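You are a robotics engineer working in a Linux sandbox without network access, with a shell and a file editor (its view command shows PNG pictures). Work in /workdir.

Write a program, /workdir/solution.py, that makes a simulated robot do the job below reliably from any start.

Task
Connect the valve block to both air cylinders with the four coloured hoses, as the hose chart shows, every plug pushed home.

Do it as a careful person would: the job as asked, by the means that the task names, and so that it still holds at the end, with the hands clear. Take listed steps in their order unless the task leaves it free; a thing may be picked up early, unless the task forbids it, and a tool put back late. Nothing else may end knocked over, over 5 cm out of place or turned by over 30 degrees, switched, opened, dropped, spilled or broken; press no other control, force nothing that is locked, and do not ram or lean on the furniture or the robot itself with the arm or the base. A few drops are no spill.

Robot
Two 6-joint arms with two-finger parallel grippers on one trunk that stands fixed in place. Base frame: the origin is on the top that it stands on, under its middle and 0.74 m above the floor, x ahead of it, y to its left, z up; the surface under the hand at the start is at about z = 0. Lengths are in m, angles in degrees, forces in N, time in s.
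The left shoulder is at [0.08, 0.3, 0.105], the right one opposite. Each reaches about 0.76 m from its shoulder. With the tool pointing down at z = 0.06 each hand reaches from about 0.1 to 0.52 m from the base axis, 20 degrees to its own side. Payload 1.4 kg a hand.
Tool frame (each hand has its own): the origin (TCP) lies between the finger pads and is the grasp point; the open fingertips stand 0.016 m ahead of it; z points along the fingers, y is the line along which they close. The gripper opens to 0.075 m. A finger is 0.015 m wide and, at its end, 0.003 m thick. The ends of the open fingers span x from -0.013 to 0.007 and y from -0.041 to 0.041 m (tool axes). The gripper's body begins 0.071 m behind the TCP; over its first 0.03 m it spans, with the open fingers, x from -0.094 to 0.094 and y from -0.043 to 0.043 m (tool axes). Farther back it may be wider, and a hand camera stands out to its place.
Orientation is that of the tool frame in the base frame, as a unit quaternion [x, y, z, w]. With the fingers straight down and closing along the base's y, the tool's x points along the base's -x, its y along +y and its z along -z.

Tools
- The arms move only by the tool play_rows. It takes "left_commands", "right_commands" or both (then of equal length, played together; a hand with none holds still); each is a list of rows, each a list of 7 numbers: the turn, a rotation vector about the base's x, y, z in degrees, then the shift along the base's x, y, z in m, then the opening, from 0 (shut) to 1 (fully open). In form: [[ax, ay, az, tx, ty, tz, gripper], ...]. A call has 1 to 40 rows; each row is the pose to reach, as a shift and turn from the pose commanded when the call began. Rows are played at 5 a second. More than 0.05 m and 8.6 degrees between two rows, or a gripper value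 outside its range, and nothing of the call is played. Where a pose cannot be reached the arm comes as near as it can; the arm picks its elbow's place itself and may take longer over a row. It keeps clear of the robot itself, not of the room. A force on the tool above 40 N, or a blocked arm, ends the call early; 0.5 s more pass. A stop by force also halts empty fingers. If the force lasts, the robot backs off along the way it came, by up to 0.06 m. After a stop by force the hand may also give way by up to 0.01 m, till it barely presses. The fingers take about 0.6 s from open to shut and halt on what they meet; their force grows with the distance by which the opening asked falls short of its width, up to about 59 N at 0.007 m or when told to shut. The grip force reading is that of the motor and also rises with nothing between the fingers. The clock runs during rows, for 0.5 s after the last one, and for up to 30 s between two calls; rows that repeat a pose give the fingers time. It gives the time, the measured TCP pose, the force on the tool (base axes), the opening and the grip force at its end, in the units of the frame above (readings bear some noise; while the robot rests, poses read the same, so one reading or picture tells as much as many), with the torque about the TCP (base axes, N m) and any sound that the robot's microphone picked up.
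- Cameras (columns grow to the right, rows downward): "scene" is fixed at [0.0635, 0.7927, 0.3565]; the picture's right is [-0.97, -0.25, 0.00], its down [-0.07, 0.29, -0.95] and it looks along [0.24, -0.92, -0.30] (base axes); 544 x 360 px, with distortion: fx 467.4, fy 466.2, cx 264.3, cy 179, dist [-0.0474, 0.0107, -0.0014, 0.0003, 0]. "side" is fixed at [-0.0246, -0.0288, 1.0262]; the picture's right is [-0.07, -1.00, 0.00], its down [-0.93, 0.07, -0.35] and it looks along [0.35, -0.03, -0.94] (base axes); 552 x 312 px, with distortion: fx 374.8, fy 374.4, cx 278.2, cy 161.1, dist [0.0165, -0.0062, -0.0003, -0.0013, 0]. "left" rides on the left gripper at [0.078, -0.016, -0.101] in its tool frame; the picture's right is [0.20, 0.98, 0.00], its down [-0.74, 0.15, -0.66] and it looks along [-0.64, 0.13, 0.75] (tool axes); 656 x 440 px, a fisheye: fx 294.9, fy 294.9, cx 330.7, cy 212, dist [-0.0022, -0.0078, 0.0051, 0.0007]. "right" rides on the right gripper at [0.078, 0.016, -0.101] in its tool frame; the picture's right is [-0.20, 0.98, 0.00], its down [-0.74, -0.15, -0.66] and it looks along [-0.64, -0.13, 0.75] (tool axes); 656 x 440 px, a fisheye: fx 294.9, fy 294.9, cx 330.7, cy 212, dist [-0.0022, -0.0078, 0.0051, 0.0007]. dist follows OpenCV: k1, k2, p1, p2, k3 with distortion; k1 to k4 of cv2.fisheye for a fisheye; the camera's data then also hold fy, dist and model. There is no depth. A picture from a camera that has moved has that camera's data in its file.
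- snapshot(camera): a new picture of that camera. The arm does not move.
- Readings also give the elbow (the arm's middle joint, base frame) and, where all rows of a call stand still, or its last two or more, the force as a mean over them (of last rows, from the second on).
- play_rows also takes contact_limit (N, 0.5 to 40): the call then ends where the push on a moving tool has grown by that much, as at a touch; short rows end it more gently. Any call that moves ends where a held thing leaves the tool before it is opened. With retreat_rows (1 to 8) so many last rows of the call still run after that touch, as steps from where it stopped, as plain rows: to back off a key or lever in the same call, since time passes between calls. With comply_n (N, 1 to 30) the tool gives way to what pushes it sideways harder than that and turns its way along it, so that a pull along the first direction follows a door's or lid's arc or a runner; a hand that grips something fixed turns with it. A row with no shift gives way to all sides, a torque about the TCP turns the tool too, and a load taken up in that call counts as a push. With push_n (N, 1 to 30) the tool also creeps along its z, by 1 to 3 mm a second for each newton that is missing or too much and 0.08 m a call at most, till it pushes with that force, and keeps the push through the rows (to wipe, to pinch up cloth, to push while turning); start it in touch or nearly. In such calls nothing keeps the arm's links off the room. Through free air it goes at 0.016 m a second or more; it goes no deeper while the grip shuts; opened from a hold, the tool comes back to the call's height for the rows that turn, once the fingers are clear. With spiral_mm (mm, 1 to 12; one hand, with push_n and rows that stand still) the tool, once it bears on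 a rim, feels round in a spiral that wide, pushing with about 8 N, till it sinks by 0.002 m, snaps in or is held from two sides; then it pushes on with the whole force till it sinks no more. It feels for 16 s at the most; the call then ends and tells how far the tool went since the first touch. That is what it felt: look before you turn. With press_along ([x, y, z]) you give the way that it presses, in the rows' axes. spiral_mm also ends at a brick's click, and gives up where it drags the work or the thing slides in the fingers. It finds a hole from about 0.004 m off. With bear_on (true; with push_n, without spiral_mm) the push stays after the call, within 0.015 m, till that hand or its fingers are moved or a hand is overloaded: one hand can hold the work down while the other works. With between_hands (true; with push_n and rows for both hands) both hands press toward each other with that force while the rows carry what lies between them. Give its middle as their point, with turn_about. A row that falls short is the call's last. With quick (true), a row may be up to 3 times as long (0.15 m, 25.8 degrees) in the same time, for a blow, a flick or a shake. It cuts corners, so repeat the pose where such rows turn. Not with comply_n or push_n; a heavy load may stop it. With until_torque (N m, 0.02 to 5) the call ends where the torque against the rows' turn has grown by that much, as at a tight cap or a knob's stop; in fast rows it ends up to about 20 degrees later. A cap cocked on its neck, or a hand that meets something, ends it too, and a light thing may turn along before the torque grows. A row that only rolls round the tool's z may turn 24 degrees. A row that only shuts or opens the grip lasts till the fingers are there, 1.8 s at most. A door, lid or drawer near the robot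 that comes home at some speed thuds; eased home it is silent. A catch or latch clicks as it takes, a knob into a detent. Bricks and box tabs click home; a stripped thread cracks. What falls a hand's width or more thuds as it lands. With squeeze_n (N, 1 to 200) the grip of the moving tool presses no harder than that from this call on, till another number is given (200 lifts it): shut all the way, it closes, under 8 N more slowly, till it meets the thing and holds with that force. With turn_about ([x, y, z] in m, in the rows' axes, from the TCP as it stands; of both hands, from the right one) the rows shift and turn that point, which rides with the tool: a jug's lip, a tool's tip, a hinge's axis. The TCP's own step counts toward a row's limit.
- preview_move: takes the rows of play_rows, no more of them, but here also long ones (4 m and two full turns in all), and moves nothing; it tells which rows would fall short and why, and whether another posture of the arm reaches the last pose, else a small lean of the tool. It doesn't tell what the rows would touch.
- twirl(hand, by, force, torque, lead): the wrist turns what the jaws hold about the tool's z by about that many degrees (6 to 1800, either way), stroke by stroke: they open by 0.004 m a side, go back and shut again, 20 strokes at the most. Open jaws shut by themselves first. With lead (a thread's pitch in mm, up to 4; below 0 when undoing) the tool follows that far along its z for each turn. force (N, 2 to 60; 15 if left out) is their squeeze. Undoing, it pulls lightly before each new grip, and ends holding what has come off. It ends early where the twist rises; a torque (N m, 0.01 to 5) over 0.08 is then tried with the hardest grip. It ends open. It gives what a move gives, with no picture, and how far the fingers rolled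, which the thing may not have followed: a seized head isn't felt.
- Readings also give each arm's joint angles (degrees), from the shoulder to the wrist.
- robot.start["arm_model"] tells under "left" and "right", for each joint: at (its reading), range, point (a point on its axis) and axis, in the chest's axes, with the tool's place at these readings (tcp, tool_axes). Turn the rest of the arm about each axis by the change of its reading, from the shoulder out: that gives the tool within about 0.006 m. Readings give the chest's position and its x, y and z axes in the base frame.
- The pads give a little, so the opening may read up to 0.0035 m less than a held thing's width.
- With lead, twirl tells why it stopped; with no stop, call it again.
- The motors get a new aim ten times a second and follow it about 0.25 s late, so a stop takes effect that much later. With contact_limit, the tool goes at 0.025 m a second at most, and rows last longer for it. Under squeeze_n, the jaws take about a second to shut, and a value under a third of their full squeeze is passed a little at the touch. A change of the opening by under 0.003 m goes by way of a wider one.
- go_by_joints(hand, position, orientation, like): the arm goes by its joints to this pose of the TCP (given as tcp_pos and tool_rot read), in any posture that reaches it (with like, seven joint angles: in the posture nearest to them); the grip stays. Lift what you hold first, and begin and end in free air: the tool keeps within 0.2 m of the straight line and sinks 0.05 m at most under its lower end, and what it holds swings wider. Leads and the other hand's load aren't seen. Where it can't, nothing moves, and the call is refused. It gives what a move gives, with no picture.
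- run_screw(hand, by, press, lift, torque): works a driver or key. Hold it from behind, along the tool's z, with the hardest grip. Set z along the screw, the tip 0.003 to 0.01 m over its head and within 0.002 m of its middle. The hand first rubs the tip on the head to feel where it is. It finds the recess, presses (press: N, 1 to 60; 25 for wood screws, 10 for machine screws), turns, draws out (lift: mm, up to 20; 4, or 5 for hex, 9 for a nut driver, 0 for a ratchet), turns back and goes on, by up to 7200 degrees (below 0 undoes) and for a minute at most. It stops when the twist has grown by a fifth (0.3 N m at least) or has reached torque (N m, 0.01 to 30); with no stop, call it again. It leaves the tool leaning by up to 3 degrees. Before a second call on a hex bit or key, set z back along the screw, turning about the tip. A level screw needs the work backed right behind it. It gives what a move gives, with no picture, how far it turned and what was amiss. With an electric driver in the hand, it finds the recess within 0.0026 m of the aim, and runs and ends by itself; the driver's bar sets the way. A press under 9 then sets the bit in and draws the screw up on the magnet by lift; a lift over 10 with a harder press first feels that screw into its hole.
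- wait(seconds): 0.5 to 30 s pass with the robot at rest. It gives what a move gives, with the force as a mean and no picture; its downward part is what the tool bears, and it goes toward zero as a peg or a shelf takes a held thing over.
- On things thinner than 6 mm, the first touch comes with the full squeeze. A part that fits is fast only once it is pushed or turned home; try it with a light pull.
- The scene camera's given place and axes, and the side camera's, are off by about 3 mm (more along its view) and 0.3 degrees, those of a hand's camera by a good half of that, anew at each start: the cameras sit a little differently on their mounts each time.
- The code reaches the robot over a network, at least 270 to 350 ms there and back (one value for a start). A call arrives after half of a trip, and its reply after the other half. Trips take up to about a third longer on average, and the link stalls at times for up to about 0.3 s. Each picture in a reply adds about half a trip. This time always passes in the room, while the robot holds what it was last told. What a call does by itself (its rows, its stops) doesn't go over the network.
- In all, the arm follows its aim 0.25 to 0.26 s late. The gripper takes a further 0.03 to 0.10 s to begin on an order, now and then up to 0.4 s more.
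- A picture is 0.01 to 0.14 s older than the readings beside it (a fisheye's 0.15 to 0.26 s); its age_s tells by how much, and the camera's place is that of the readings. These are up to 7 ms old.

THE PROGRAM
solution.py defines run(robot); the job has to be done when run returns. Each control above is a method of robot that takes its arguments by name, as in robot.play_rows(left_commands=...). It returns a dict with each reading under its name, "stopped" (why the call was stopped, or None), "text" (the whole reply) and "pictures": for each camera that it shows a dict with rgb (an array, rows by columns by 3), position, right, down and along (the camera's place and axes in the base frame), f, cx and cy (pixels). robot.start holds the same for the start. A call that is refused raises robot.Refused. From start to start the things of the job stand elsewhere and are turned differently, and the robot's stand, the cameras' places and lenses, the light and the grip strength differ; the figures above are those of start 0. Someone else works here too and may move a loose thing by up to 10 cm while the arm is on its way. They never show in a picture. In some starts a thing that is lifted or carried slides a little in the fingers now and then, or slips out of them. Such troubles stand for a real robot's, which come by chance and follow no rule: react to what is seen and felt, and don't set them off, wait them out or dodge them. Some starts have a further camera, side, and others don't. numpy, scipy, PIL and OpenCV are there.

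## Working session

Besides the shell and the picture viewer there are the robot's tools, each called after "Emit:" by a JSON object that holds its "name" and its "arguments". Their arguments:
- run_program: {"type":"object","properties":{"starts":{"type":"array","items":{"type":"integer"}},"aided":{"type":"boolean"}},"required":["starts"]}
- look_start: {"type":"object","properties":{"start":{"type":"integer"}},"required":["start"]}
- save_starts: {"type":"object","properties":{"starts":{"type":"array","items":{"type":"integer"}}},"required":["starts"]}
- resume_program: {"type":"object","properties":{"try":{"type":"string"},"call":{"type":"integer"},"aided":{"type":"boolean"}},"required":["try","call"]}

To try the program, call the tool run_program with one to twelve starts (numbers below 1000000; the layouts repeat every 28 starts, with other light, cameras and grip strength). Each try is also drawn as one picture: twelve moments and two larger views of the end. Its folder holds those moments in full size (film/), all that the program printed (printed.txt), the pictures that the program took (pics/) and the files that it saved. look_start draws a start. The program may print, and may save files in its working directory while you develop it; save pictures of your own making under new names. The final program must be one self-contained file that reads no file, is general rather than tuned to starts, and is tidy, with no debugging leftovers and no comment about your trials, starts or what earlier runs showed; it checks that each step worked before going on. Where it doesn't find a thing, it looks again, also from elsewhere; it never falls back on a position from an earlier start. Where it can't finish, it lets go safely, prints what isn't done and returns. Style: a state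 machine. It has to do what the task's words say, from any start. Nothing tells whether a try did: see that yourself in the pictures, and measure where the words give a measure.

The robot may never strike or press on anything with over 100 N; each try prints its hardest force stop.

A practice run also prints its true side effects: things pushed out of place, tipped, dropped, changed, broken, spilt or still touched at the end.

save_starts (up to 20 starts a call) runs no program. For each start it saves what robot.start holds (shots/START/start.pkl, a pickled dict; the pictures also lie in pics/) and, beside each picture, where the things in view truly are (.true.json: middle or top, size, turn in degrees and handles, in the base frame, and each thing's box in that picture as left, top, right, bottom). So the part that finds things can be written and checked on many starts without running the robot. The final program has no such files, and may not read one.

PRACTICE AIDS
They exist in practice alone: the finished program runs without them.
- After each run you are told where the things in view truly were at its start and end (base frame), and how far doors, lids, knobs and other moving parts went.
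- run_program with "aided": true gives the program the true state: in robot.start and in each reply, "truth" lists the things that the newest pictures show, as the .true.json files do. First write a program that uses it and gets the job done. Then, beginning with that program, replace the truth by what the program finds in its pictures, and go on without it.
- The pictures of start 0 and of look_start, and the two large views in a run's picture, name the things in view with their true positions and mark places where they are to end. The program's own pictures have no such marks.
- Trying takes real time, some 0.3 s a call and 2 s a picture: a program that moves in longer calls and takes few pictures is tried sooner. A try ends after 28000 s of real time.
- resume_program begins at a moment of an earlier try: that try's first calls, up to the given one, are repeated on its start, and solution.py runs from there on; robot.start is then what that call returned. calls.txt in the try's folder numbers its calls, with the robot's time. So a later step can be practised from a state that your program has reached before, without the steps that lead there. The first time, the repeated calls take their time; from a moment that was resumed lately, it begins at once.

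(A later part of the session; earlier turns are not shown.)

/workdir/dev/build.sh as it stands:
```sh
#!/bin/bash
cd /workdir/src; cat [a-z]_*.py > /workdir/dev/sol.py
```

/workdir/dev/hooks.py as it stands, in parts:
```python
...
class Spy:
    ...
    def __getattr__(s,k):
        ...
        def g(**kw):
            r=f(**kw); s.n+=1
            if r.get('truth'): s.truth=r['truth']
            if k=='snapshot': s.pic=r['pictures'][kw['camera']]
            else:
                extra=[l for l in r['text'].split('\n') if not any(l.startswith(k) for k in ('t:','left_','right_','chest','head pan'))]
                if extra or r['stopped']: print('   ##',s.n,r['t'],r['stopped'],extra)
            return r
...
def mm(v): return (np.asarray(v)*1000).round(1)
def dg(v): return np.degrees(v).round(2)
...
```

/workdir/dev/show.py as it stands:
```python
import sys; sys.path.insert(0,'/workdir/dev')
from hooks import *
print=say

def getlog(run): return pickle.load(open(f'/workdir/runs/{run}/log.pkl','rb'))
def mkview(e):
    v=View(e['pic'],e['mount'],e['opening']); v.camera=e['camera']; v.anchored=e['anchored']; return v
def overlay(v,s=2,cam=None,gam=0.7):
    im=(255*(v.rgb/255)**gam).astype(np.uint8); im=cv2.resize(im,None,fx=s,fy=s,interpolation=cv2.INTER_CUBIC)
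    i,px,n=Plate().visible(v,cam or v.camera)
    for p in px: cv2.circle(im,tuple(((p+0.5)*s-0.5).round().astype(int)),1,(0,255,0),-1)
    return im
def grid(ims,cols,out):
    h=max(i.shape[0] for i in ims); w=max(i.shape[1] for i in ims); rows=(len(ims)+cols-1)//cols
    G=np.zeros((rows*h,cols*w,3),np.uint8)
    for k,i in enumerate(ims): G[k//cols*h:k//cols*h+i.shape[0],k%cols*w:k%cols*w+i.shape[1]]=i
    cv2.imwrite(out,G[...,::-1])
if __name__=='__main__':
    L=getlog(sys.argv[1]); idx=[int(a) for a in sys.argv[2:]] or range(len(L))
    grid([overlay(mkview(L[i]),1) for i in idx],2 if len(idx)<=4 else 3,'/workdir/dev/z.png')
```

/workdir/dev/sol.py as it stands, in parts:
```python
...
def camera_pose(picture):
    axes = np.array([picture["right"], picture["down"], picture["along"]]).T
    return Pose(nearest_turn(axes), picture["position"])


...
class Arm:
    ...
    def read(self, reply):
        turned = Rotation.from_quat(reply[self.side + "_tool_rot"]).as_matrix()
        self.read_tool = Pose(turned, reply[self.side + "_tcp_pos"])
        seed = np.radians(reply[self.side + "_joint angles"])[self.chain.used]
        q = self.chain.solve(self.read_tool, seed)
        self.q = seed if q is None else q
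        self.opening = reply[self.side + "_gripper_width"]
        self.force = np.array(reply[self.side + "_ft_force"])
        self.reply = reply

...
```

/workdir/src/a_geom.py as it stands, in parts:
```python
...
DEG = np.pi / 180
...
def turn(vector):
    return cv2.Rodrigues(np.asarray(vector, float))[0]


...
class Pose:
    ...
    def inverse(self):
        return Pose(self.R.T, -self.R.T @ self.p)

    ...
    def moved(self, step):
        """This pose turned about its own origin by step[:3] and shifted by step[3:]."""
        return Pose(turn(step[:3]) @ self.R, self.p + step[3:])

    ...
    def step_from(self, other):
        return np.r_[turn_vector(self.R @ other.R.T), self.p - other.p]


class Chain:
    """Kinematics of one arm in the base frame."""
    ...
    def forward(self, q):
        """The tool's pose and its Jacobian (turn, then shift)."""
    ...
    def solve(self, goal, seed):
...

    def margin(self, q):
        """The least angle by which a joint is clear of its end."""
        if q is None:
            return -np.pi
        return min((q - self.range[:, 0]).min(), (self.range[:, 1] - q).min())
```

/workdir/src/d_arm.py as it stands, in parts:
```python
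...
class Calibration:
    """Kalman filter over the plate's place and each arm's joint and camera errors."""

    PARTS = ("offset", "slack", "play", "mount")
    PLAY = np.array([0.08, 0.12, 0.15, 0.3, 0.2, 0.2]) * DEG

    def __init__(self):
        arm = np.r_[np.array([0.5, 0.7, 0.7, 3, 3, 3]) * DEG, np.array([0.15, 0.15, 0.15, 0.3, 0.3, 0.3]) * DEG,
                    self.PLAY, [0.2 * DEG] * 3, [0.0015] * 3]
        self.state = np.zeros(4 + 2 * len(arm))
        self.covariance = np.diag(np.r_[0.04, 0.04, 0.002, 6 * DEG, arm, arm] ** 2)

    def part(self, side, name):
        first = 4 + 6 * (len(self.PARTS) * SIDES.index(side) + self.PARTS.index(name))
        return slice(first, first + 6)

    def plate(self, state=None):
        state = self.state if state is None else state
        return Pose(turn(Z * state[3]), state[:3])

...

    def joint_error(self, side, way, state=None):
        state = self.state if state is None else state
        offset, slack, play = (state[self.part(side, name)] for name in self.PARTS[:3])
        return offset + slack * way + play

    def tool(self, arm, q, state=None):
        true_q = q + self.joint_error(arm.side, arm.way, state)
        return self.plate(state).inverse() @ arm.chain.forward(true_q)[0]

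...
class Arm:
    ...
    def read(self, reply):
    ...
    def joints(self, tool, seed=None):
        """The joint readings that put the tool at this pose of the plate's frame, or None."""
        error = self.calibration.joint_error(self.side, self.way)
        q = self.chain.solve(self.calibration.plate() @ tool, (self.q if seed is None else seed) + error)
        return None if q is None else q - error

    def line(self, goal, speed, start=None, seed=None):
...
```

Emit:
{"name": "run_program", "arguments": {"starts": [40,41,42,43,44,45,46,47], "aided": true}}

```text
start 40: the program ran to its end; ended at 77 s after 25 calls; force stops 0; side effects: none; picture: runs/016_start40/film.png
truly, at the start (base frame, m): yellow air hose middle [0.173, 0.234, 0.003]; yellow hose plug middle [0.233, 0.329, 0.008], turned -53.0 degrees; yellow hose plug middle [0.281, 0.265, 0.008], turned -53.0 degrees; blue air hose middle [0.238, 0.114, 0.003]; blue hose plug middle [0.308, 0.203, 0.008], turned -61.0 degrees; blue hose plug middle [0.348, 0.134, 0.008], turned -57.0 degrees; black air hose middle [0.23, 0.079, 0.005]; black hose plug middle [0.345, 0.07, 0.008], turned -115.0 degrees; black hose plug middle [0.307, 0.001, 0.007], turned -110.0 degrees; red air hose middle [0.222, -0.116, 0.003]; red hose plug middle [0.334, -0.104, 0.008], turned -105.0 degrees; red hose plug middle [0.314, -0.181, 0.008], turned -105.0 degrees; hose chart middle [0.564, 0.188, 0.133], turned -90.0 degrees; small yellow cylinder middle [0.31, 0.485, 0.035], turned -83.0 degrees; small yellow cylinder middle [0.215, 0.485, 0.035], turned -96.0 degrees; small yellow cylinder middle [0.385, 0.575, 0.035], turned -88.0 degrees
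truly, at the end (base frame, m): yellow air hose middle [0.173, 0.234, 0.003]; yellow hose plug middle [0.233, 0.329, 0.008], turned -53.0 degrees; yellow hose plug middle [0.281, 0.265, 0.008], turned -53.0 degrees; blue air hose middle [0.238, 0.114, 0.003]; blue hose plug middle [0.308, 0.203, 0.008], turned -61.0 degrees; blue hose plug middle [0.348, 0.134, 0.008], turned -57.0 degrees; black air hose middle [0.23, 0.079, 0.005]; black hose plug middle [0.345, 0.07, 0.008], turned -115.0 degrees; black hose plug middle [0.307, 0.001, 0.007], turned -110.0 degrees; red air hose middle [0.222, -0.116, 0.003]; red hose plug middle [0.334, -0.104, 0.008], turned -105.0 degrees; red hose plug middle [0.314, -0.181, 0.008], turned -105.0 degrees; small yellow cylinder middle [0.215, 0.485, 0.035], turned -96.0 degrees; small yellow cylinder middle [0.31, 0.485, 0.035], turned -83.0 degrees; small yellow cylinder middle [0.195, 0.575, 0.035], turned -86.0 degrees; small yellow cylinder middle [0.29, 0.575, 0.035], turned -93.0 degrees

start 41: the program ran to its end; ended at 72 s after 25 calls; force stops 0; side effects: none; picture: runs/016_start41/film.png
truly, at the start (base frame, m): yellow air hose middle [0.248, 0.23, 0.003]; yellow hose plug middle [0.321, 0.316, 0.008], turned -61.0 degrees; yellow hose plug middle [0.36, 0.246, 0.008], turned -61.0 degrees; blue air hose middle [0.235, 0.074, 0.003]; blue hose plug middle [0.319, 0.15, 0.008], turned -69.0 degrees; blue hose plug middle [0.348, 0.075, 0.008], turned -69.0 degrees; black air hose middle [0.245, -0.106, 0.003]; black hose plug middle [0.333, -0.035, 0.008], turned -72.0 degrees; black hose plug middle [0.358, -0.11, 0.008], turned -71.0 degrees; red air hose middle [0.228, -0.201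, 0.003]; red hose plug middle [0.337, -0.172, 0.008], turned -96.0 degrees; red hose plug middle [0.329, -0.251, 0.008], turned -96.0 degrees; small yellow cylinder middle [0.31, 0.385, 0.035], turned -83.0 degrees; small yellow cylinder middle [0.385, 0.475, 0.035], turned -88.0 degrees; small yellow cylinder middle [0.215, 0.385, 0.035], turned -96.0 degrees; small yellow cylinder middle [0.29, 0.475, 0.035], turned -93.0 degrees
truly, at the end (base frame, m): yellow air hose middle [0.248, 0.23, 0.003]; yellow hose plug middle [0.321, 0.316, 0.008], turned -61.0 degrees; yellow hose plug middle [0.36, 0.246, 0.008], turned -61.0 degrees; blue air hose middle [0.235, 0.074, 0.003]; blue hose plug middle [0.319, 0.15, 0.008], turned -69.0 degrees; blue hose plug middle [0.348, 0.075, 0.008], turned -69.0 degrees; black air hose middle [0.245, -0.106, 0.003]; black hose plug middle [0.333, -0.035, 0.008], turned -72.0 degrees; black hose plug middle [0.358, -0.11, 0.008], turned -71.0 degrees; red air hose middle [0.228, -0.201, 0.003]; red hose plug middle [0.337, -0.172, 0.008], turned -96.0 degrees; red hose plug middle [0.329, -0.251, 0.008], turned -96.0 degrees; small yellow cylinder middle [0.215, 0.385, 0.035], turned -96.0 degrees; small yellow cylinder middle [0.31, 0.385, 0.035], turned -83.0 degrees; small yellow cylinder middle [0.195, 0.475, 0.035], turned -86.0 degrees; small yellow cylinder middle [0.29, 0.475, 0.035], turned -93.0 degrees

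start 42: the program ran to its end; ended at 72 s after 25 calls; force stops 0; side effects: none; picture: runs/016_start42/film.png
truly, at the start (base frame, m): yellow air hose middle [0.224, 0.133, 0.003]; yellow hose plug middle [0.337, 0.137, 0.008], turned -109.0 degrees; yellow hose plug middle [0.311, 0.062, 0.008], turned -109.0 degrees; blue air hose middle [0.221, 0.002, 0.003]; blue hose plug middle [0.333, 0.015, 0.008], turned -104.0 degrees; blue hose plug middle [0.313, -0.063, 0.008], turned -104.0 degrees; black air hose middle [0.293, -0.187, 0.003]; black hose plug middle [0.38, -0.115, 0.008], turned -71.0 degrees; black hose plug middle [0.406, -0.191, 0.008], turned -71.0 degrees; red air hose middle [0.202, -0.329, 0.003]; red hose plug middle [0.295, -0.265, 0.008], turned -76.0 degrees; red hose plug middle [0.313, -0.343, 0.008], turned -76.0 degrees; small yellow cylinder middle [0.36, 0.285, 0.035], turned -83.0 degrees; small yellow cylinder middle [0.435, 0.375, 0.035], turned -88.0 degrees; small yellow cylinder middle [0.34, 0.375, 0.035], turned -93.0 degrees; small yellow cylinder middle [0.265, 0.285, 0.035], turned -96.0 degrees
truly, at the end (base frame, m): yellow air hose middle [0.224, 0.133, 0.003]; yellow hose plug middle [0.337, 0.137, 0.008], turned -109.0 degrees; yellow hose plug middle [0.311, 0.062, 0.008], turned -109.0 degrees; blue air hose middle [0.221, 0.002, 0.003]; blue hose plug middle [0.333, 0.015, 0.008], turned -104.0 degrees; blue hose plug middle [0.313, -0.063, 0.008], turned -104.0 degrees; black air hose middle [0.293, -0.187, 0.003]; black hose plug middle [0.38, -0.115, 0.008], turned -71.0 degrees; black hose plug middle [0.406, -0.191, 0.008], turned -71.0 degrees; red air hose middle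 [0.202, -0.329, 0.003]; red hose plug middle [0.295, -0.265, 0.008], turned -76.0 degrees; red hose plug middle [0.313, -0.343, 0.008], turned -76.0 degrees; small yellow cylinder middle [0.245, 0.375, 0.035], turned -86.0 degrees; small yellow cylinder middle [0.265, 0.285, 0.035], turned -96.0 degrees; small yellow cylinder middle [0.34, 0.375, 0.035], turned -93.0 degrees; small yellow cylinder middle [0.36, 0.285, 0.035], turned -83.0 degrees

start 43: the program ran to its end; ended at 83 s after 27 calls; force stops 0; side effects: none; picture: runs/016_start43/film.png
truly, at the start (base frame, m): yellow air hose middle [0.205, 0.226, 0.003]; yellow hose plug middle [0.317, 0.236, 0.008], turned -106.0 degrees; yellow hose plug middle [0.296, 0.159, 0.008], turned -106.0 degrees; blue air hose middle [0.199, 0.042, 0.003]; blue hose plug middle [0.29, 0.109, 0.008], turned -74.0 degrees; blue hose plug middle [0.312, 0.032, 0.008], turned -74.0 degrees; black air hose middle [0.253, -0.066, 0.003]; black hose plug middle [0.354, -0.017, 0.008], turned -85.0 degrees; black hose plug middle [0.361, -0.097, 0.008], turned -85.0 degrees; red air hose middle [0.159, -0.111, 0.004]; red hose plug middle [0.253, -0.049, 0.008], turned -78.0 degrees; red hose plug middle [0.27, -0.127, 0.008], turned -78.0 degrees; small yellow cylinder middle [0.31, 0.385, 0.035], turned -83.0 degrees; small yellow cylinder middle [0.385, 0.475, 0.035], turned -88.0 degrees; small yellow cylinder middle [0.215, 0.385, 0.035], turned -96.0 degrees; small yellow cylinder middle [0.29, 0.475, 0.035], turned -93.0 degrees
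truly, at the end (base frame, m): yellow air hose middle [0.205, 0.226, 0.003]; yellow hose plug middle [0.317, 0.236, 0.008], turned -106.0 degrees; yellow hose plug middle [0.296, 0.159, 0.008], turned -106.0 degrees; blue air hose middle [0.199, 0.042, 0.003]; blue hose plug middle [0.29, 0.109, 0.008], turned -74.0 degrees; blue hose plug middle [0.312, 0.032, 0.008], turned -74.0 degrees; black air hose middle [0.253, -0.066, 0.003]; black hose plug middle [0.354, -0.017, 0.008], turned -85.0 degrees; black hose plug middle [0.361, -0.097, 0.008], turned -85.0 degrees; red air hose middle [0.159, -0.111, 0.004]; red hose plug middle [0.253, -0.049, 0.008], turned -78.0 degrees; red hose plug middle [0.27, -0.127, 0.008], turned -78.0 degrees; small yellow cylinder middle [0.215, 0.385, 0.035], turned -96.0 degrees; small yellow cylinder middle [0.31, 0.385, 0.035], turned -83.0 degrees; small yellow cylinder middle [0.195, 0.475, 0.035], turned -86.0 degrees; small yellow cylinder middle [0.29, 0.475, 0.035], turned -93.0 degrees
no plate 0.27467811158798283 64

start 44: the program ran to its end; ended at 95 s after 29 calls; force stops 0; side effects: none; picture: runs/016_start44/film.png
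truly, at the start (base frame, m): yellow air hose middle [0.245, 0.204, 0.003]; yellow hose plug middle [0.336, 0.27, 0.008], turned -75.0 degrees; yellow hose plug middle [0.357, 0.192, 0.008], turned -75.0 degrees; blue air hose middle [0.23, -0.063, 0.003]; blue hose plug middle [0.34, -0.037, 0.008], turned -97.0 degrees; blue hose plug middle [0.33, -0.116, 0.008], turned -97.0 degrees; black air hose middle [0.19, -0.107, 0.004]; black hose plug middle [0.299, -0.079, 0.007], turned -97.0 degrees; black hose plug middle [0.291, -0.159, 0.007], turned -96.0 degrees; red air hose middle [0.249, -0.246, 0.003]; red hose plug middle [0.354, -0.205, 0.008], turned -90.0 degrees; red hose plug middle [0.355, -0.285, 0.008], turned -90.0 degrees; small yellow cylinder middle [0.31, 0.335, 0.035], turned -83.0 degrees; small yellow cylinder middle [0.385, 0.425, 0.035], turned -88.0 degrees; small yellow cylinder middle [0.29, 0.425, 0.035], turned -93.0 degrees; small yellow cylinder middle [0.215, 0.335, 0.035], turned -96.0 degrees
truly, at the end (base frame, m): yellow air hose middle [0.245, 0.204, 0.003]; yellow hose plug middle [0.336, 0.27, 0.008], turned -75.0 degrees; yellow hose plug middle [0.357, 0.192, 0.008], turned -75.0 degrees; blue air hose middle [0.23, -0.063, 0.003]; blue hose plug middle [0.34, -0.037, 0.008], turned -97.0 degrees; blue hose plug middle [0.33, -0.116, 0.008], turned -97.0 degrees; black air hose middle [0.19, -0.107, 0.004]; black hose plug middle [0.299, -0.079, 0.007], turned -97.0 degrees; black hose plug middle [0.291, -0.159, 0.007], turned -96.0 degrees; red air hose middle [0.249, -0.246, 0.003]; red hose plug middle [0.354, -0.205, 0.008], turned -90.0 degrees; red hose plug middle [0.355, -0.285, 0.008], turned -90.0 degrees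; small yellow cylinder middle [0.215, 0.335, 0.035], turned -96.0 degrees; small yellow cylinder middle [0.195, 0.425, 0.035], turned -86.0 degrees; small yellow cylinder middle [0.31, 0.335, 0.035], turned -83.0 degrees; small yellow cylinder middle [0.29, 0.425, 0.035], turned -93.0 degrees
no plate 0.37735849056603776 120
no plate 0.5647668393782384 109

start 45: the program ran to its end; ended at 72 s after 25 calls; force stops 0; side effects: none; picture: runs/016_start45/film.png
truly, at the start (base frame, m): yellow air hose middle [0.241, 0.393, 0.003]; yellow hose plug middle [0.353, 0.41, 0.008], turned -102.0 degrees; yellow hose plug middle [0.336, 0.332, 0.008], turned -102.0 degrees; blue air hose middle [0.19, 0.181, 0.003]; blue hose plug middle [0.284, 0.242, 0.008], turned -78.0 degrees; blue hose plug middle [0.301, 0.164, 0.008], turned -78.0 degrees; black air hose middle [0.244, -0.026, 0.003]; black hose plug middle [0.322, 0.054, 0.008], turned -65.0 degrees; black hose plug middle [0.356, -0.018, 0.008], turned -65.0 degrees; red air hose middle [0.163, -0.065, 0.004]; red hose plug middle [0.221, 0.032, 0.008], turned -51.0 degrees; red hose plug middle [0.27, -0.029, 0.008], turned -53.0 degrees; small yellow cylinder middle [0.31, 0.485, 0.035], turned -83.0 degrees; hose chart middle [0.579, 0.125, 0.133], turned -88.0 degrees; small yellow cylinder middle [0.215, 0.485, 0.035], turned -96.0 degrees; small yellow cylinder middle [0.385, 0.575, 0.035], turned -88.0 degrees
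truly, at the end (base frame, m): yellow air hose middle [0.241, 0.393, 0.003]; yellow hose plug middle [0.353, 0.41, 0.008], turned -102.0 degrees; yellow hose plug middle [0.336, 0.332, 0.008], turned -102.0 degrees; blue air hose middle [0.19, 0.181, 0.003]; blue hose plug middle [0.284, 0.242, 0.008], turned -78.0 degrees; blue hose plug middle [0.301, 0.164, 0.008], turned -78.0 degrees; black air hose middle [0.244, -0.026, 0.003]; black hose plug middle [0.322, 0.054, 0.008], turned -65.0 degrees; black hose plug middle [0.356, -0.018, 0.008], turned -65.0 degrees; red air hose middle [0.163, -0.065, 0.004]; red hose plug middle [0.221, 0.032, 0.008], turned -51.0 degrees; red hose plug middle [0.27, -0.029, 0.008], turned -53.0 degrees; small yellow cylinder middle [0.215, 0.485, 0.035], turned -96.0 degrees; small yellow cylinder middle [0.31, 0.485, 0.035], turned -83.0 degrees; small yellow cylinder middle [0.195, 0.575, 0.035], turned -86.0 degrees; small yellow cylinder middle [0.29, 0.575, 0.035], turned -93.0 degrees

start 46: the program ran to its end; ended at 72 s after 25 calls; force stops 0; side effects: none; picture: runs/016_start46/film.png
truly, at the start (base frame, m): yellow air hose middle [0.238, 0.254, 0.003]; yellow hose plug middle [0.351, 0.262, 0.008], turned -107.0 degrees; yellow hose plug middle [0.327, 0.186, 0.008], turned -107.0 degrees; blue air hose middle [0.24, 0.093, 0.003]; blue hose plug middle [0.348, 0.127, 0.008], turned -93.0 degrees; blue hose plug middle [0.343, 0.047, 0.008], turned -93.0 degrees; black air hose middle [0.232, -0.115, 0.003]; black hose plug middle [0.328, -0.056, 0.008], turned -79.0 degrees; black hose plug middle [0.343, -0.135, 0.008], turned -79.0 degrees; red air hose middle [0.193, -0.245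, 0.003]; red hose plug middle [0.305, -0.233, 0.008], turned -105.0 degrees; red hose plug middle [0.284, -0.311, 0.008], turned -105.0 degrees; small yellow cylinder middle [0.31, 0.335, 0.035], turned -83.0 degrees; small yellow cylinder middle [0.385, 0.425, 0.035], turned -88.0 degrees; small yellow cylinder middle [0.29, 0.425, 0.035], turned -93.0 degrees; small yellow cylinder middle [0.215, 0.335, 0.035], turned -96.0 degrees
truly, at the end (base frame, m): yellow air hose middle [0.238, 0.254, 0.003]; yellow hose plug middle [0.351, 0.262, 0.008], turned -107.0 degrees; yellow hose plug middle [0.327, 0.186, 0.008], turned -107.0 degrees; blue air hose middle [0.24, 0.093, 0.003]; blue hose plug middle [0.348, 0.127, 0.008], turned -93.0 degrees; blue hose plug middle [0.343, 0.047, 0.008], turned -93.0 degrees; black air hose middle [0.232, -0.115, 0.003]; black hose plug middle [0.328, -0.056, 0.008], turned -79.0 degrees; black hose plug middle [0.343, -0.135, 0.008], turned -79.0 degrees; red air hose middle [0.193, -0.245, 0.003]; red hose plug middle [0.305, -0.233, 0.008], turned -105.0 degrees; red hose plug middle [0.284, -0.311, 0.008], turned -105.0 degrees; small yellow cylinder middle [0.215, 0.335, 0.035], turned -96.0 degrees; small yellow cylinder middle [0.195, 0.425, 0.035], turned -86.0 degrees; small yellow cylinder middle [0.31, 0.335, 0.035], turned -83.0 degrees; small yellow cylinder middle [0.29, 0.425, 0.035], turned -93.0 degrees

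start 47: the program ran to its end; ended at 82 s after 27 calls; force stops 0; side effects: none; picture: runs/016_start47/film.png
truly, at the start (base frame, m): yellow air hose middle [0.216, 0.302, 0.003]; yellow hose plug middle [0.329, 0.298, 0.008], turned -113.0 degrees; yellow hose plug middle [0.298, 0.224, 0.008], turned -113.0 degrees; blue air hose middle [0.218, 0.071, 0.003]; blue hose plug middle [0.329, 0.094, 0.008], turned -99.0 degrees; blue hose plug middle [0.316, 0.015, 0.008], turned -99.0 degrees; black air hose middle [0.188, -0.123, 0.003]; black hose plug middle [0.27, -0.045, 0.008], turned -67.0 degrees; black hose plug middle [0.301, -0.119, 0.008], turned -67.0 degrees; red air hose middle [0.261, -0.213, 0.003]; red hose plug middle [0.37, -0.185, 0.008], turned -96.0 degrees; red hose plug middle [0.362, -0.264, 0.008], turned -96.0 degrees; small yellow cylinder middle [0.31, 0.385, 0.035], turned -83.0 degrees; small yellow cylinder middle [0.385, 0.475, 0.035], turned -88.0 degrees; small yellow cylinder middle [0.215, 0.385, 0.035], turned -96.0 degrees; small yellow cylinder middle [0.29, 0.475, 0.035], turned -93.0 degrees
truly, at the end (base frame, m): yellow air hose middle [0.216, 0.302, 0.003]; yellow hose plug middle [0.329, 0.298, 0.008], turned -113.0 degrees; yellow hose plug middle [0.298, 0.224, 0.008], turned -113.0 degrees; blue air hose middle [0.218, 0.071, 0.003]; blue hose plug middle [0.329, 0.094, 0.008], turned -99.0 degrees; blue hose plug middle [0.316, 0.015, 0.008], turned -99.0 degrees; black air hose middle [0.188, -0.123, 0.003]; black hose plug middle [0.27, -0.045, 0.008], turned -67.0 degrees; black hose plug middle [0.301, -0.119, 0.008], turned -67.0 degrees; red air hose middle [0.261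, -0.213, 0.003]; red hose plug middle [0.37, -0.185, 0.008], turned -96.0 degrees; red hose plug middle [0.362, -0.264, 0.008], turned -96.0 degrees; small yellow cylinder middle [0.215, 0.385, 0.035], turned -96.0 degrees; small yellow cylinder middle [0.31, 0.385, 0.035], turned -83.0 degrees; small yellow cylinder middle [0.195, 0.475, 0.035], turned -86.0 degrees; small yellow cylinder middle [0.29, 0.475, 0.035], turned -93.0 degrees
no plate 0.6019900497512438 121
```

Emit:
{"name": "run_program", "arguments": {"starts": [48,49,50,51,52,53,54,55], "aided": true}}

```text
start 48: the program ran to its end; ended at 71 s after 25 calls; force stops 0; side effects: none; picture: runs/017_start48/film.png
truly, at the start (base frame, m): yellow air hose middle [0.162, 0.17, 0.003]; yellow hose plug middle [0.245, 0.246, 0.008], turned -69.0 degrees; yellow hose plug middle [0.274, 0.171, 0.008], turned -69.0 degrees; blue air hose middle [0.216, 0.038, 0.003]; blue hose plug middle [0.298, 0.114, 0.008], turned -68.0 degrees; blue hose plug middle [0.329, 0.04, 0.008], turned -68.0 degrees; black air hose middle [0.254, -0.098, 0.003]; black hose plug middle [0.347, -0.035, 0.008], turned -77.0 degrees; black hose plug middle [0.365, -0.113, 0.008], turned -77.0 degrees; red air hose middle [0.253, -0.267, 0.003]; red hose plug middle [0.329, -0.184, 0.008], turned -63.0 degrees; red hose plug middle [0.365, -0.255, 0.008], turned -63.0 degrees; small yellow cylinder middle [0.31, 0.385, 0.035], turned -83.0 degrees; small yellow cylinder middle [0.385, 0.475, 0.035], turned -88.0 degrees; small yellow cylinder middle [0.215, 0.385, 0.035], turned -96.0 degrees; small yellow cylinder middle [0.29, 0.475, 0.035], turned -93.0 degrees
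truly, at the end (base frame, m): yellow air hose middle [0.162, 0.17, 0.003]; yellow hose plug middle [0.245, 0.246, 0.008], turned -69.0 degrees; yellow hose plug middle [0.274, 0.171, 0.008], turned -69.0 degrees; blue air hose middle [0.216, 0.038, 0.003]; blue hose plug middle [0.298, 0.114, 0.008], turned -68.0 degrees; blue hose plug middle [0.329, 0.04, 0.008], turned -68.0 degrees; black air hose middle [0.254, -0.098, 0.003]; black hose plug middle [0.347, -0.035, 0.008], turned -77.0 degrees; black hose plug middle [0.365, -0.113, 0.008], turned -77.0 degrees; red air hose middle [0.253, -0.267, 0.003]; red hose plug middle [0.329, -0.184, 0.008], turned -63.0 degrees; red hose plug middle [0.365, -0.255, 0.008], turned -63.0 degrees; small yellow cylinder middle [0.215, 0.385, 0.035], turned -96.0 degrees; small yellow cylinder middle [0.31, 0.385, 0.035], turned -83.0 degrees; small yellow cylinder middle [0.195, 0.475, 0.035], turned -86.0 degrees; small yellow cylinder middle [0.29, 0.475, 0.035], turned -93.0 degrees

start 49: the program ran to its end; ended at 78 s after 25 calls; force stops 0; side effects: none; picture: runs/017_start49/film.png
truly, at the start (base frame, m): yellow air hose middle [0.184, 0.259, 0.003]; yellow hose plug middle [0.297, 0.266, 0.008], turned -107.0 degrees; yellow hose plug middle [0.273, 0.19, 0.008], turned -107.0 degrees; blue air hose middle [0.162, -0.069, 0.004]; blue hose plug middle [0.237, 0.011, 0.007], turned -64.0 degrees; blue hose plug middle [0.278, -0.061, 0.007], turned -70.0 degrees; black air hose middle [0.239, -0.041, 0.005]; black hose plug middle [0.336, 0.021, 0.008], turned -81.0 degrees; black hose plug middle [0.349, -0.058, 0.008], turned -81.0 degrees; red air hose middle [0.113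, -0.093, 0.003]; red hose plug middle [0.217, -0.052, 0.008], turned -86.0 degrees; red hose plug middle [0.219, -0.128, 0.008], turned -88.0 degrees; small yellow cylinder middle [0.31, 0.385, 0.035], turned -83.0 degrees; small yellow cylinder middle [0.385, 0.475, 0.035], turned -88.0 degrees; small yellow cylinder middle [0.215, 0.385, 0.035], turned -96.0 degrees; small yellow cylinder middle [0.29, 0.475, 0.035], turned -93.0 degrees
truly, at the end (base frame, m): yellow air hose middle [0.184, 0.259, 0.003]; yellow hose plug middle [0.297, 0.266, 0.008], turned -107.0 degrees; yellow hose plug middle [0.273, 0.19, 0.008], turned -107.0 degrees; blue air hose middle [0.162, -0.069, 0.004]; blue hose plug middle [0.237, 0.011, 0.007], turned -64.0 degrees; blue hose plug middle [0.278, -0.061, 0.007], turned -70.0 degrees; black air hose middle [0.239, -0.041, 0.005]; black hose plug middle [0.336, 0.021, 0.008], turned -81.0 degrees; black hose plug middle [0.349, -0.058, 0.008], turned -81.0 degrees; red air hose middle [0.113, -0.093, 0.003]; red hose plug middle [0.217, -0.052, 0.008], turned -86.0 degrees; red hose plug middle [0.219, -0.128, 0.008], turned -88.0 degrees; small yellow cylinder middle [0.215, 0.385, 0.035], turned -96.0 degrees; small yellow cylinder middle [0.31, 0.385, 0.035], turned -83.0 degrees; small yellow cylinder middle [0.195, 0.475, 0.035], turned -86.0 degrees; small yellow cylinder middle [0.29, 0.475, 0.035], turned -93.0 degrees

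start 50: the program ran to its end; ended at 75 s after 25 calls; force stops 0; side effects: none; picture: runs/017_start50/film.png
truly, at the start (base frame, m): yellow air hose middle [0.187, 0.197, 0.003]; yellow hose plug middle [0.299, 0.187, 0.008], turned -116.0 degrees; yellow hose plug middle [0.264, 0.115, 0.008], turned -116.0 degrees; blue air hose middle [0.247, -0.083, 0.005]; blue hose plug middle [0.367, -0.083, 0.007], turned -109.0 degrees; blue hose plug middle [0.32, -0.168, 0.007], turned -115.0 degrees; black air hose middle [0.216, -0.164, 0.003]; black hose plug middle [0.32, -0.116, 0.008], turned -88.0 degrees; black hose plug middle [0.323, -0.203, 0.008], turned -89.0 degrees; red air hose middle [0.244, -0.384, 0.003]; red hose plug middle [0.335, -0.317, 0.008], turned -74.0 degrees; red hose plug middle [0.356, -0.394, 0.008], turned -74.0 degrees; small yellow cylinder middle [0.385, 0.375, 0.035], turned -88.0 degrees; small yellow cylinder middle [0.31, 0.285, 0.035], turned -83.0 degrees; small yellow cylinder middle [0.29, 0.375, 0.035], turned -93.0 degrees; small yellow cylinder middle [0.215, 0.285, 0.035], turned -96.0 degrees
truly, at the end (base frame, m): yellow air hose middle [0.187, 0.197, 0.003]; yellow hose plug middle [0.299, 0.187, 0.008], turned -116.0 degrees; yellow hose plug middle [0.264, 0.115, 0.008], turned -116.0 degrees; blue air hose middle [0.247, -0.083, 0.005]; blue hose plug middle [0.367, -0.083, 0.007], turned -109.0 degrees; blue hose plug middle [0.32, -0.168, 0.007], turned -115.0 degrees; black air hose middle [0.216, -0.164, 0.003]; black hose plug middle [0.32, -0.116, 0.008], turned -88.0 degrees; black hose plug middle [0.323, -0.203, 0.008], turned -89.0 degrees; red air hose middle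 [0.244, -0.384, 0.003]; red hose plug middle [0.335, -0.317, 0.008], turned -74.0 degrees; red hose plug middle [0.356, -0.394, 0.008], turned -74.0 degrees; small yellow cylinder middle [0.195, 0.375, 0.035], turned -86.0 degrees; small yellow cylinder middle [0.29, 0.375, 0.035], turned -93.0 degrees; small yellow cylinder middle [0.215, 0.285, 0.035], turned -96.0 degrees; small yellow cylinder middle [0.31, 0.285, 0.035], turned -83.0 degrees

start 51: the program ran to its end; ended at 75 s after 25 calls; force stops 0; side effects: none; picture: runs/017_start51/film.png
truly, at the start (base frame, m): yellow air hose middle [0.241, 0.221, 0.003]; yellow hose plug middle [0.348, 0.256, 0.008], turned -93.0 degrees; yellow hose plug middle [0.344, 0.176, 0.008], turned -93.0 degrees; blue air hose middle [0.193, 0.056, 0.003]; blue hose plug middle [0.265, 0.143, 0.008], turned -60.0 degrees; blue hose plug middle [0.305, 0.074, 0.008], turned -60.0 degrees; black air hose middle [0.239, -0.029, 0.003]; black hose plug middle [0.35, -0.011, 0.008], turned -102.0 degrees; black hose plug middle [0.334, -0.089, 0.008], turned -102.0 degrees; red air hose middle [0.183, -0.22, 0.003]; red hose plug middle [0.27, -0.149, 0.008], turned -72.0 degrees; red hose plug middle [0.295, -0.224, 0.008], turned -71.0 degrees; small yellow cylinder middle [0.31, 0.385, 0.035], turned -83.0 degrees; small yellow cylinder middle [0.385, 0.475, 0.035], turned -88.0 degrees; small yellow cylinder middle [0.215, 0.385, 0.035], turned -96.0 degrees; small yellow cylinder middle [0.29, 0.475, 0.035], turned -93.0 degrees
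truly, at the end (base frame, m): yellow air hose middle [0.241, 0.221, 0.003]; yellow hose plug middle [0.348, 0.256, 0.008], turned -93.0 degrees; yellow hose plug middle [0.344, 0.176, 0.008], turned -93.0 degrees; blue air hose middle [0.193, 0.056, 0.003]; blue hose plug middle [0.265, 0.143, 0.008], turned -60.0 degrees; blue hose plug middle [0.305, 0.074, 0.008], turned -60.0 degrees; black air hose middle [0.239, -0.029, 0.003]; black hose plug middle [0.35, -0.011, 0.008], turned -102.0 degrees; black hose plug middle [0.334, -0.089, 0.008], turned -102.0 degrees; red air hose middle [0.183, -0.22, 0.003]; red hose plug middle [0.27, -0.149, 0.008], turned -72.0 degrees; red hose plug middle [0.295, -0.224, 0.008], turned -71.0 degrees; small yellow cylinder middle [0.215, 0.385, 0.035], turned -96.0 degrees; small yellow cylinder middle [0.31, 0.385, 0.035], turned -83.0 degrees; small yellow cylinder middle [0.195, 0.475, 0.035], turned -86.0 degrees; small yellow cylinder middle [0.29, 0.475, 0.035], turned -93.0 degrees

start 52: the program ran to its end; ended at 83 s after 25 calls; force stops 0; side effects: none; picture: runs/017_start52/film.png
truly, at the start (base frame, m): yellow air hose middle [0.183, 0.246, 0.003]; yellow hose plug middle [0.296, 0.252, 0.008], turned -108.0 degrees; yellow hose plug middle [0.271, 0.176, 0.008], turned -108.0 degrees; blue air hose middle [0.244, -0.01, 0.004]; blue hose plug middle [0.347, 0.013, 0.008], turned -92.0 degrees; blue hose plug middle [0.345, -0.067, 0.008], turned -92.0 degrees; black air hose middle [0.182, 0.051, 0.003]; black hose plug middle [0.286, 0.094, 0.008], turned -88.0 degrees; black hose plug middle [0.289, 0.014, 0.008], turned -89.0 degrees; red air hose middle [0.175,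 -0.158, 0.003]; red hose plug middle [0.287, -0.168, 0.008], turned -116.0 degrees; red hose plug middle [0.252, -0.24, 0.008], turned -116.0 degrees; small yellow cylinder middle [0.31, 0.385, 0.035], turned -83.0 degrees; small yellow cylinder middle [0.385, 0.475, 0.035], turned -88.0 degrees; small yellow cylinder middle [0.215, 0.385, 0.035], turned -96.0 degrees; small yellow cylinder middle [0.29, 0.475, 0.035], turned -93.0 degrees
truly, at the end (base frame, m): yellow air hose middle [0.183, 0.246, 0.003]; yellow hose plug middle [0.296, 0.252, 0.008], turned -108.0 degrees; yellow hose plug middle [0.271, 0.176, 0.008], turned -108.0 degrees; blue air hose middle [0.244, -0.01, 0.004]; blue hose plug middle [0.347, 0.013, 0.008], turned -92.0 degrees; blue hose plug middle [0.345, -0.067, 0.008], turned -92.0 degrees; black air hose middle [0.182, 0.051, 0.003]; black hose plug middle [0.286, 0.094, 0.008], turned -88.0 degrees; black hose plug middle [0.289, 0.014, 0.008], turned -89.0 degrees; red air hose middle [0.175, -0.158, 0.003]; red hose plug middle [0.287, -0.168, 0.008], turned -116.0 degrees; red hose plug middle [0.252, -0.24, 0.008], turned -116.0 degrees; small yellow cylinder middle [0.215, 0.385, 0.035], turned -96.0 degrees; small yellow cylinder middle [0.31, 0.385, 0.035], turned -83.0 degrees; small yellow cylinder middle [0.195, 0.475, 0.035], turned -86.0 degrees; small yellow cylinder middle [0.29, 0.475, 0.035], turned -93.0 degrees

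start 53: the program ran to its end; ended at 77 s after 25 calls; force stops 0; side effects: none; picture: runs/017_start53/film.png
truly, at the start (base frame, m): yellow air hose middle [0.169, 0.151, 0.003]; yellow hose plug middle [0.247, 0.233, 0.008], turned -65.0 degrees; yellow hose plug middle [0.281, 0.161, 0.008], turned -65.0 degrees; blue air hose middle [0.155, -0.038, 0.004]; blue hose plug middle [0.253, 0.018, 0.008], turned -81.0 degrees; blue hose plug middle [0.265, -0.061, 0.008], turned -82.0 degrees; black air hose middle [0.25, 0.041, 0.003]; black hose plug middle [0.362, 0.059, 0.008], turned -102.0 degrees; black hose plug middle [0.345, -0.019, 0.008], turned -102.0 degrees; red air hose middle [0.252, -0.053, 0.003]; red hose plug middle [0.364, -0.066, 0.008], turned -117.0 degrees; red hose plug middle [0.327, -0.137, 0.008], turned -117.0 degrees; small yellow cylinder middle [0.31, 0.385, 0.035], turned -83.0 degrees; small yellow cylinder middle [0.385, 0.475, 0.035], turned -88.0 degrees; small yellow cylinder middle [0.215, 0.385, 0.035], turned -96.0 degrees; small yellow cylinder middle [0.29, 0.475, 0.035], turned -93.0 degrees
truly, at the end (base frame, m): yellow air hose middle [0.169, 0.151, 0.003]; yellow hose plug middle [0.247, 0.233, 0.008], turned -65.0 degrees; yellow hose plug middle [0.281, 0.161, 0.008], turned -65.0 degrees; blue air hose middle [0.155, -0.038, 0.004]; blue hose plug middle [0.253, 0.018, 0.008], turned -81.0 degrees; blue hose plug middle [0.265, -0.061, 0.008], turned -82.0 degrees; black air hose middle [0.25, 0.041, 0.003]; black hose plug middle [0.362, 0.059, 0.008], turned -102.0 degrees; black hose plug middle [0.345, -0.019, 0.008], turned -102.0 degrees; red air hose middle [0.252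, -0.053, 0.003]; red hose plug middle [0.364, -0.066, 0.008], turned -117.0 degrees; red hose plug middle [0.327, -0.137, 0.008], turned -117.0 degrees; small yellow cylinder middle [0.215, 0.385, 0.035], turned -96.0 degrees; small yellow cylinder middle [0.31, 0.385, 0.035], turned -83.0 degrees; small yellow cylinder middle [0.195, 0.475, 0.035], turned -86.0 degrees; small yellow cylinder middle [0.29, 0.475, 0.035], turned -93.0 degrees

start 54: the program ran to its end; ended at 89 s after 27 calls; force stops 0; side effects: none; picture: runs/017_start54/film.png
truly, at the start (base frame, m): yellow air hose middle [0.193, 0.24, 0.003]; yellow hose plug middle [0.302, 0.269, 0.008], turned -96.0 degrees; yellow hose plug middle [0.294, 0.19, 0.008], turned -96.0 degrees; blue air hose middle [0.166, 0.024, 0.004]; blue hose plug middle [0.279, 0.023, 0.007], turned -111.0 degrees; blue hose plug middle [0.251, -0.051, 0.007], turned -112.0 degrees; black air hose middle [0.198, -0.025, 0.003]; black hose plug middle [0.311, -0.037, 0.008], turned -117.0 degrees; black hose plug middle [0.275, -0.108, 0.008], turned -117.0 degrees; red air hose middle [0.198, -0.263, 0.003]; red hose plug middle [0.267, -0.175, 0.008], turned -59.0 degrees; red hose plug middle [0.308, -0.243, 0.008], turned -59.0 degrees; small yellow cylinder middle [0.31, 0.385, 0.035], turned -83.0 degrees; small yellow cylinder middle [0.385, 0.475, 0.035], turned -88.0 degrees; small yellow cylinder middle [0.215, 0.385, 0.035], turned -96.0 degrees; small yellow cylinder middle [0.29, 0.475, 0.035], turned -93.0 degrees
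truly, at the end (base frame, m): yellow air hose middle [0.193, 0.24, 0.003]; yellow hose plug middle [0.302, 0.269, 0.008], turned -96.0 degrees; yellow hose plug middle [0.294, 0.19, 0.008], turned -96.0 degrees; blue air hose middle [0.166, 0.024, 0.004]; blue hose plug middle [0.279, 0.023, 0.007], turned -111.0 degrees; blue hose plug middle [0.251, -0.051, 0.007], turned -112.0 degrees; black air hose middle [0.198, -0.025, 0.003]; black hose plug middle [0.311, -0.037, 0.008], turned -117.0 degrees; black hose plug middle [0.275, -0.108, 0.008], turned -117.0 degrees; red air hose middle [0.198, -0.263, 0.003]; red hose plug middle [0.267, -0.175, 0.008], turned -59.0 degrees; red hose plug middle [0.308, -0.243, 0.008], turned -59.0 degrees; small yellow cylinder middle [0.215, 0.385, 0.035], turned -96.0 degrees; small yellow cylinder middle [0.31, 0.385, 0.035], turned -83.0 degrees; small yellow cylinder middle [0.195, 0.475, 0.035], turned -86.0 degrees; small yellow cylinder middle [0.29, 0.475, 0.035], turned -93.0 degrees
no plate 0.358974358974359 70

start 55: the program ran to its end; ended at 79 s after 25 calls; force stops 0; side effects: none; picture: runs/017_start55/film.png
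truly, at the start (base frame, m): yellow air hose middle [0.188, 0.254, 0.003]; yellow hose plug middle [0.301, 0.259, 0.008], turned -109.0 degrees; yellow hose plug middle [0.275, 0.183, 0.008], turned -109.0 degrees; blue air hose middle [0.169, 0.079, 0.003]; blue hose plug middle [0.272, 0.125, 0.008], turned -87.0 degrees; blue hose plug middle [0.276, 0.045, 0.008], turned -87.0 degrees; black air hose middle [0.223, -0.048, 0.003]; black hose plug middle [0.331, -0.017, 0.008], turned -95.0 degrees; black hose plug middle [0.325, -0.096, 0.008], turned -95.0 degrees; red air hose middle [0.221, -0.271, 0.003]; red hose plug middle [0.298, -0.188, 0.008], turned -64.0 degrees; red hose plug middle [0.333, -0.26, 0.008], turned -64.0 degrees; small yellow cylinder middle [0.31, 0.385, 0.035], turned -83.0 degrees; small yellow cylinder middle [0.385, 0.475, 0.035], turned -88.0 degrees; small yellow cylinder middle [0.215, 0.385, 0.035], turned -96.0 degrees; small yellow cylinder middle [0.29, 0.475, 0.035], turned -93.0 degrees
truly, at the end (base frame, m): yellow air hose middle [0.188, 0.254, 0.003]; yellow hose plug middle [0.301, 0.259, 0.008], turned -109.0 degrees; yellow hose plug middle [0.275, 0.183, 0.008], turned -109.0 degrees; blue air hose middle [0.169, 0.079, 0.003]; blue hose plug middle [0.272, 0.125, 0.008], turned -87.0 degrees; blue hose plug middle [0.276, 0.045, 0.008], turned -87.0 degrees; black air hose middle [0.223, -0.048, 0.003]; black hose plug middle [0.331, -0.017, 0.008], turned -95.0 degrees; black hose plug middle [0.325, -0.096, 0.008], turned -95.0 degrees; red air hose middle [0.221, -0.271, 0.003]; red hose plug middle [0.298, -0.188, 0.008], turned -64.0 degrees; red hose plug middle [0.333, -0.26, 0.008], turned -64.0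 degrees; small yellow cylinder middle [0.215, 0.385, 0.035], turned -96.0 degrees; small yellow cylinder middle [0.31, 0.385, 0.035], turned -83.0 degrees; small yellow cylinder middle [0.195, 0.475, 0.035], turned -86.0 degrees; small yellow cylinder middle [0.29, 0.475, 0.035], turned -93.0 degrees
```

```bash
cd /workdir/dev; cat > data.py <<'EOF'
from show import *
import glob
RUNS=sorted([g.split('/')[-1] for g in glob.glob('/workdir/runs/01[567]_start*')],key=lambda r:int(r.split('start')[1]))
def start_of(run):
    return pickle.load(open('/workdir/shots/%d/start.pkl'%(int(run.split('start')[1])%28),'rb'))
EOF
cat > sag.py <<'EOF'
from data import *
from scipy.optimize import least_squares
st=start_of(RUNS[0]); CH={s:Chain(st,s) for s in SIDES}
NM={s:Pose(Rotation.from_quat(st[s+'_tool_rot']).as_matrix(),st[s+'_tcp_pos']).inverse()@camera_pose(st['pictures'][s]) for s in SIDES}
print(dg(CH['left'].range).tolist()); print(mm(CH['left'].points))
def load(ch,q):
    t,J=ch.forward(q); r=-0.12*t.R[:,2]
    return (J[3:]+np.cross(J[:3].T,r).T)[2]
res={}
for use in (0,1):
  out=[];chi=[]
  for run in RUNS:
    L=[e for e in getlog(run) if e['anchored']]
    for e in L: e['pic']=None; e['g']=load(CH[e['side']],e['q']); C=np.linalg.inv(e['info']+np.eye(6)*1e2)+np.diag([0.1*DEG]*3+[0.0004]*3)**2; e['W']=np.linalg.cholesky(np.linalg.inv(C)).T
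    P0=L[-1]['plate']; x0=np.zeros(4+48); x0[:4]=*P0.p,np.arctan2(P0.R[1,0],P0.R[0,0])
    arm=np.r_[np.array([0.5,.7,.7,3,3,3])*DEG,np.array([.15,.15,.15,.3,.3,.3])*DEG,np.array([1e-3,6,6,10,10,1e-3])*DEG*(1 if use else 1e-4),[0.2*DEG]*3,[0.0015]*3]
    sg=np.r_[0.04,0.04,0.002,0.1,arm,arm]
    def f(u,raw=False):
        x=x0+u*sg; r=[u]; P=Pose(turn(Z*x[3]),x[:3]).inverse(); D=[]
        for e in L:
            a=x[4:].reshape(2,4,6)[SIDES.index(e['side'])]
            cam=P@CH[e['side']].forward(e['q']+a[0]+a[1]*e['way']+a[2]*e['g'])[0]@NM[e['side']].moved(a[3])
            d=e['camera'].step_from(cam); r.append(e['W']@d); D.append(d)
        return np.array(D) if raw else np.concatenate(r)
    s=least_squares(f,np.zeros(52),max_nfev=4); x=x0+s.x*sg; out.append(x); chi.append(2*s.cost)
    if len(out)==14: break
  out=np.array(out); A=np.degrees(out[:,4:].reshape(-1,4,6))
  print('use',use,'chi',np.round(chi)); 
  for k,n in enumerate(('offset','slack','sag')): print(n,A[:,k].mean(0).round(2),A[:,k].std(0).round(2))
  print(out[:,:4].round(3).T)
EOF
time python3 sag.py
```

```text
[[-148.0, 173.0], [-88.0, 118.0], [2.0, 175.0], [-88.0, 88.0], [2.0, 178.0], [-118.0, 118.0]]
[[ 60.1 300.   64.3]
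 [ 80.1 299.8 105.2]
 [192.3 299.  344.2]
 [444.4 297.  354.6]
 [482.7 296.7 280. ]
 [442.6 296.6 245.3]]
use 0 chi [42. 64. 61. 22. 46. 40. 34. 24. 42. 40. 47. 52. 27. 34.]
offset [-0.26  0.53 -0.01  0.7  -0.55 -0.07] [0.7  0.33 0.28 1.99 1.59 2.46]
slack [-0.12  0.01  0.02 -0.01 -0.04 -0.03] [0.06 0.04 0.06 0.04 0.05 0.07]
sag [-0. -0. -0. -0. -0.  0.] [0. 0. 0. 0. 0. 0.]
[[ 0.458  0.388  0.414  0.393  0.432  0.401  0.406  0.402  0.404  0.4    0.441  0.393  0.401  0.405]
 [-0.097  0.008 -0.004  0.008 -0.     0.012  0.013  0.013  0.016  0.017  0.006  0.006  0.109  0.019]
 [-0.003  0.001 -0.002 -0.002  0.001 -0.004 -0.002 -0.002 -0.002 -0.002 -0.001 -0.001 -0.002 -0.002]
 [-0.014 -0.001 -0.03   0.    -0.796  0.008  0.012  0.009  0.022  0.017 -0.781  0.001 -0.009  0.021]]
use 1 chi [21. 24. 37. 13. 28. 21. 17. 13. 31. 24. 32. 36. 20. 25.]
offset [-0.17 -0.18 -0.02  0.76 -0.41  0.04] [0.68 0.27 0.12 1.97 1.53 2.45]
slack [-0.09 -0.05  0.02 -0.   -0.03 -0.01] [0.05 0.06 0.06 0.03 0.05 0.06]
sag [-0.   -1.85 -0.91 -1.38 -0.21 -0.  ] [0.   0.85 0.88 2.91 3.83 0.  ]
[[ 0.458  0.387  0.413  0.393  0.43   0.401  0.405  0.402  0.404  0.4    0.44   0.393  0.401  0.406]
 [-0.096  0.009 -0.003  0.007  0.     0.012  0.013  0.013  0.016  0.017  0.007  0.006  0.109  0.018]
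 [-0.003  0.001 -0.002 -0.002  0.    -0.004 -0.001 -0.002 -0.002 -0.002 -0.001 -0.001 -0.002 -0.002]
 [-0.012 -0.002 -0.03  -0.001 -0.798  0.009  0.011  0.007  0.021  0.015 -0.779 -0.    -0.01   0.021]]
real	0m50.402s
user	0m53.359s
sys	0m0.525s
```

```bash
cd /workdir; python3 - <<'EOF'
s=open('src/d_arm.py').read()
s=s.replace('''    PARTS = ("offset", "slack", "play", "mount")
    PLAY = np.array([0.08, 0.12, 0.15, 0.3, 0.2, 0.2]) * DEG

    def __init__(self):
        arm = np.r_[np.array([0.5, 0.7, 0.7, 3, 3, 3]) * DEG, np.array([0.15, 0.15, 0.15, 0.3, 0.3, 0.3]) * DEG,
                    self.PLAY, [0.2 * DEG] * 3, [0.0015] * 3]
        self.state = np.zeros(4 + 2 * len(arm))
        self.covariance = np.diag(np.r_[0.04, 0.04, 0.002, 6 * DEG, arm, arm] ** 2)
''','''    PARTS = ("offset", "slack", "sag", "play", "mount")
    PLAY = np.array([0.08, 0.1, 0.12, 0.25, 0.2, 0.2]) * DEG

    def __init__(self):
        mean, spread = np.zeros((2, len(self.PARTS), 6))
        mean[1:3] = np.radians([[-0.08, 0, 0, 0, 0, 0], [0, -2, -1, -1.5, 0, 0]])
        spread[:3] = np.radians([[0.8, 0.6, 0.5, 3, 3, 3], [0.08] + [0.12] * 5, [0, 1.3, 1.5, 4, 4, 0]])
        spread[3:] = self.PLAY, [0.2 * DEG] * 3 + [0.0015] * 3
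        self.state = np.r_[np.zeros(4), mean.ravel(), mean.ravel()]
        self.covariance = np.diag(np.r_[0.04, 0.04, 0.003, 6 * DEG, spread.ravel(), spread.ravel()] ** 2)
''')
s=s.replace('''    def joint_error(self, side, way, state=None):
        state = self.state if state is None else state
        offset, slack, play = (state[self.part(side, name)] for name in self.PARTS[:3])
        return offset + slack * way + play

    def tool(self, arm, q, state=None):
        true_q = q + self.joint_error(arm.side, arm.way, state)
''','''    def joint_error(self, arm, q, state=None):
        state = self.state if state is None else state
        offset, slack, sag, play = (state[self.part(arm.side, name)] for name in self.PARTS[:4])
        return offset + slack * arm.way + sag * arm.chain.torques(q, Z, -0.12 * Z) + play

    def tool(self, arm, q, state=None):
        true_q = q + self.joint_error(arm, q, state)
''')
s=s.replace('''        error = self.calibration.joint_error(self.side, self.way)
        q = self.chain.solve(self.calibration.plate() @ tool, (self.q if seed is None else seed) + error)
        return None if q is None else q - error
''','''        q = self.chain.solve(self.calibration.plate() @ tool, self.q if seed is None else seed)
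        if q is None:
            return None
        return q - self.calibration.joint_error(self, q - self.calibration.joint_error(self, q))
''')
open('src/d_arm.py','w').write(s)
s=open('src/a_geom.py').read()
s=s.replace('''    def margin(self, q):''','''    def torques(self, q, force, point):
        """Joint torques that exert this force (base axes) at this point of the tool's frame."""
        tool, J = self.forward(q)
        return J.T @ np.r_[np.cross(tool.R @ point, force), force]

    def margin(self, q):''')
open('src/a_geom.py','w').write(s)
EOF
bash dev/build.sh; cd dev; cat > v1.py <<'EOF'
from data import *
ims=[]
for k,run in enumerate(RUNS[:28]):
    L=getlog(run); e=[e for e in L if e['tag']=='survey'][k%4]
    ims.append(cv2.resize(e['pic']['rgb'][:330],None,fx=0.55,fy=0.55,interpolation=cv2.INTER_AREA))
grid(ims,4,'z.png')
EOF
python3 v1.py
```

```text
(no output)
```

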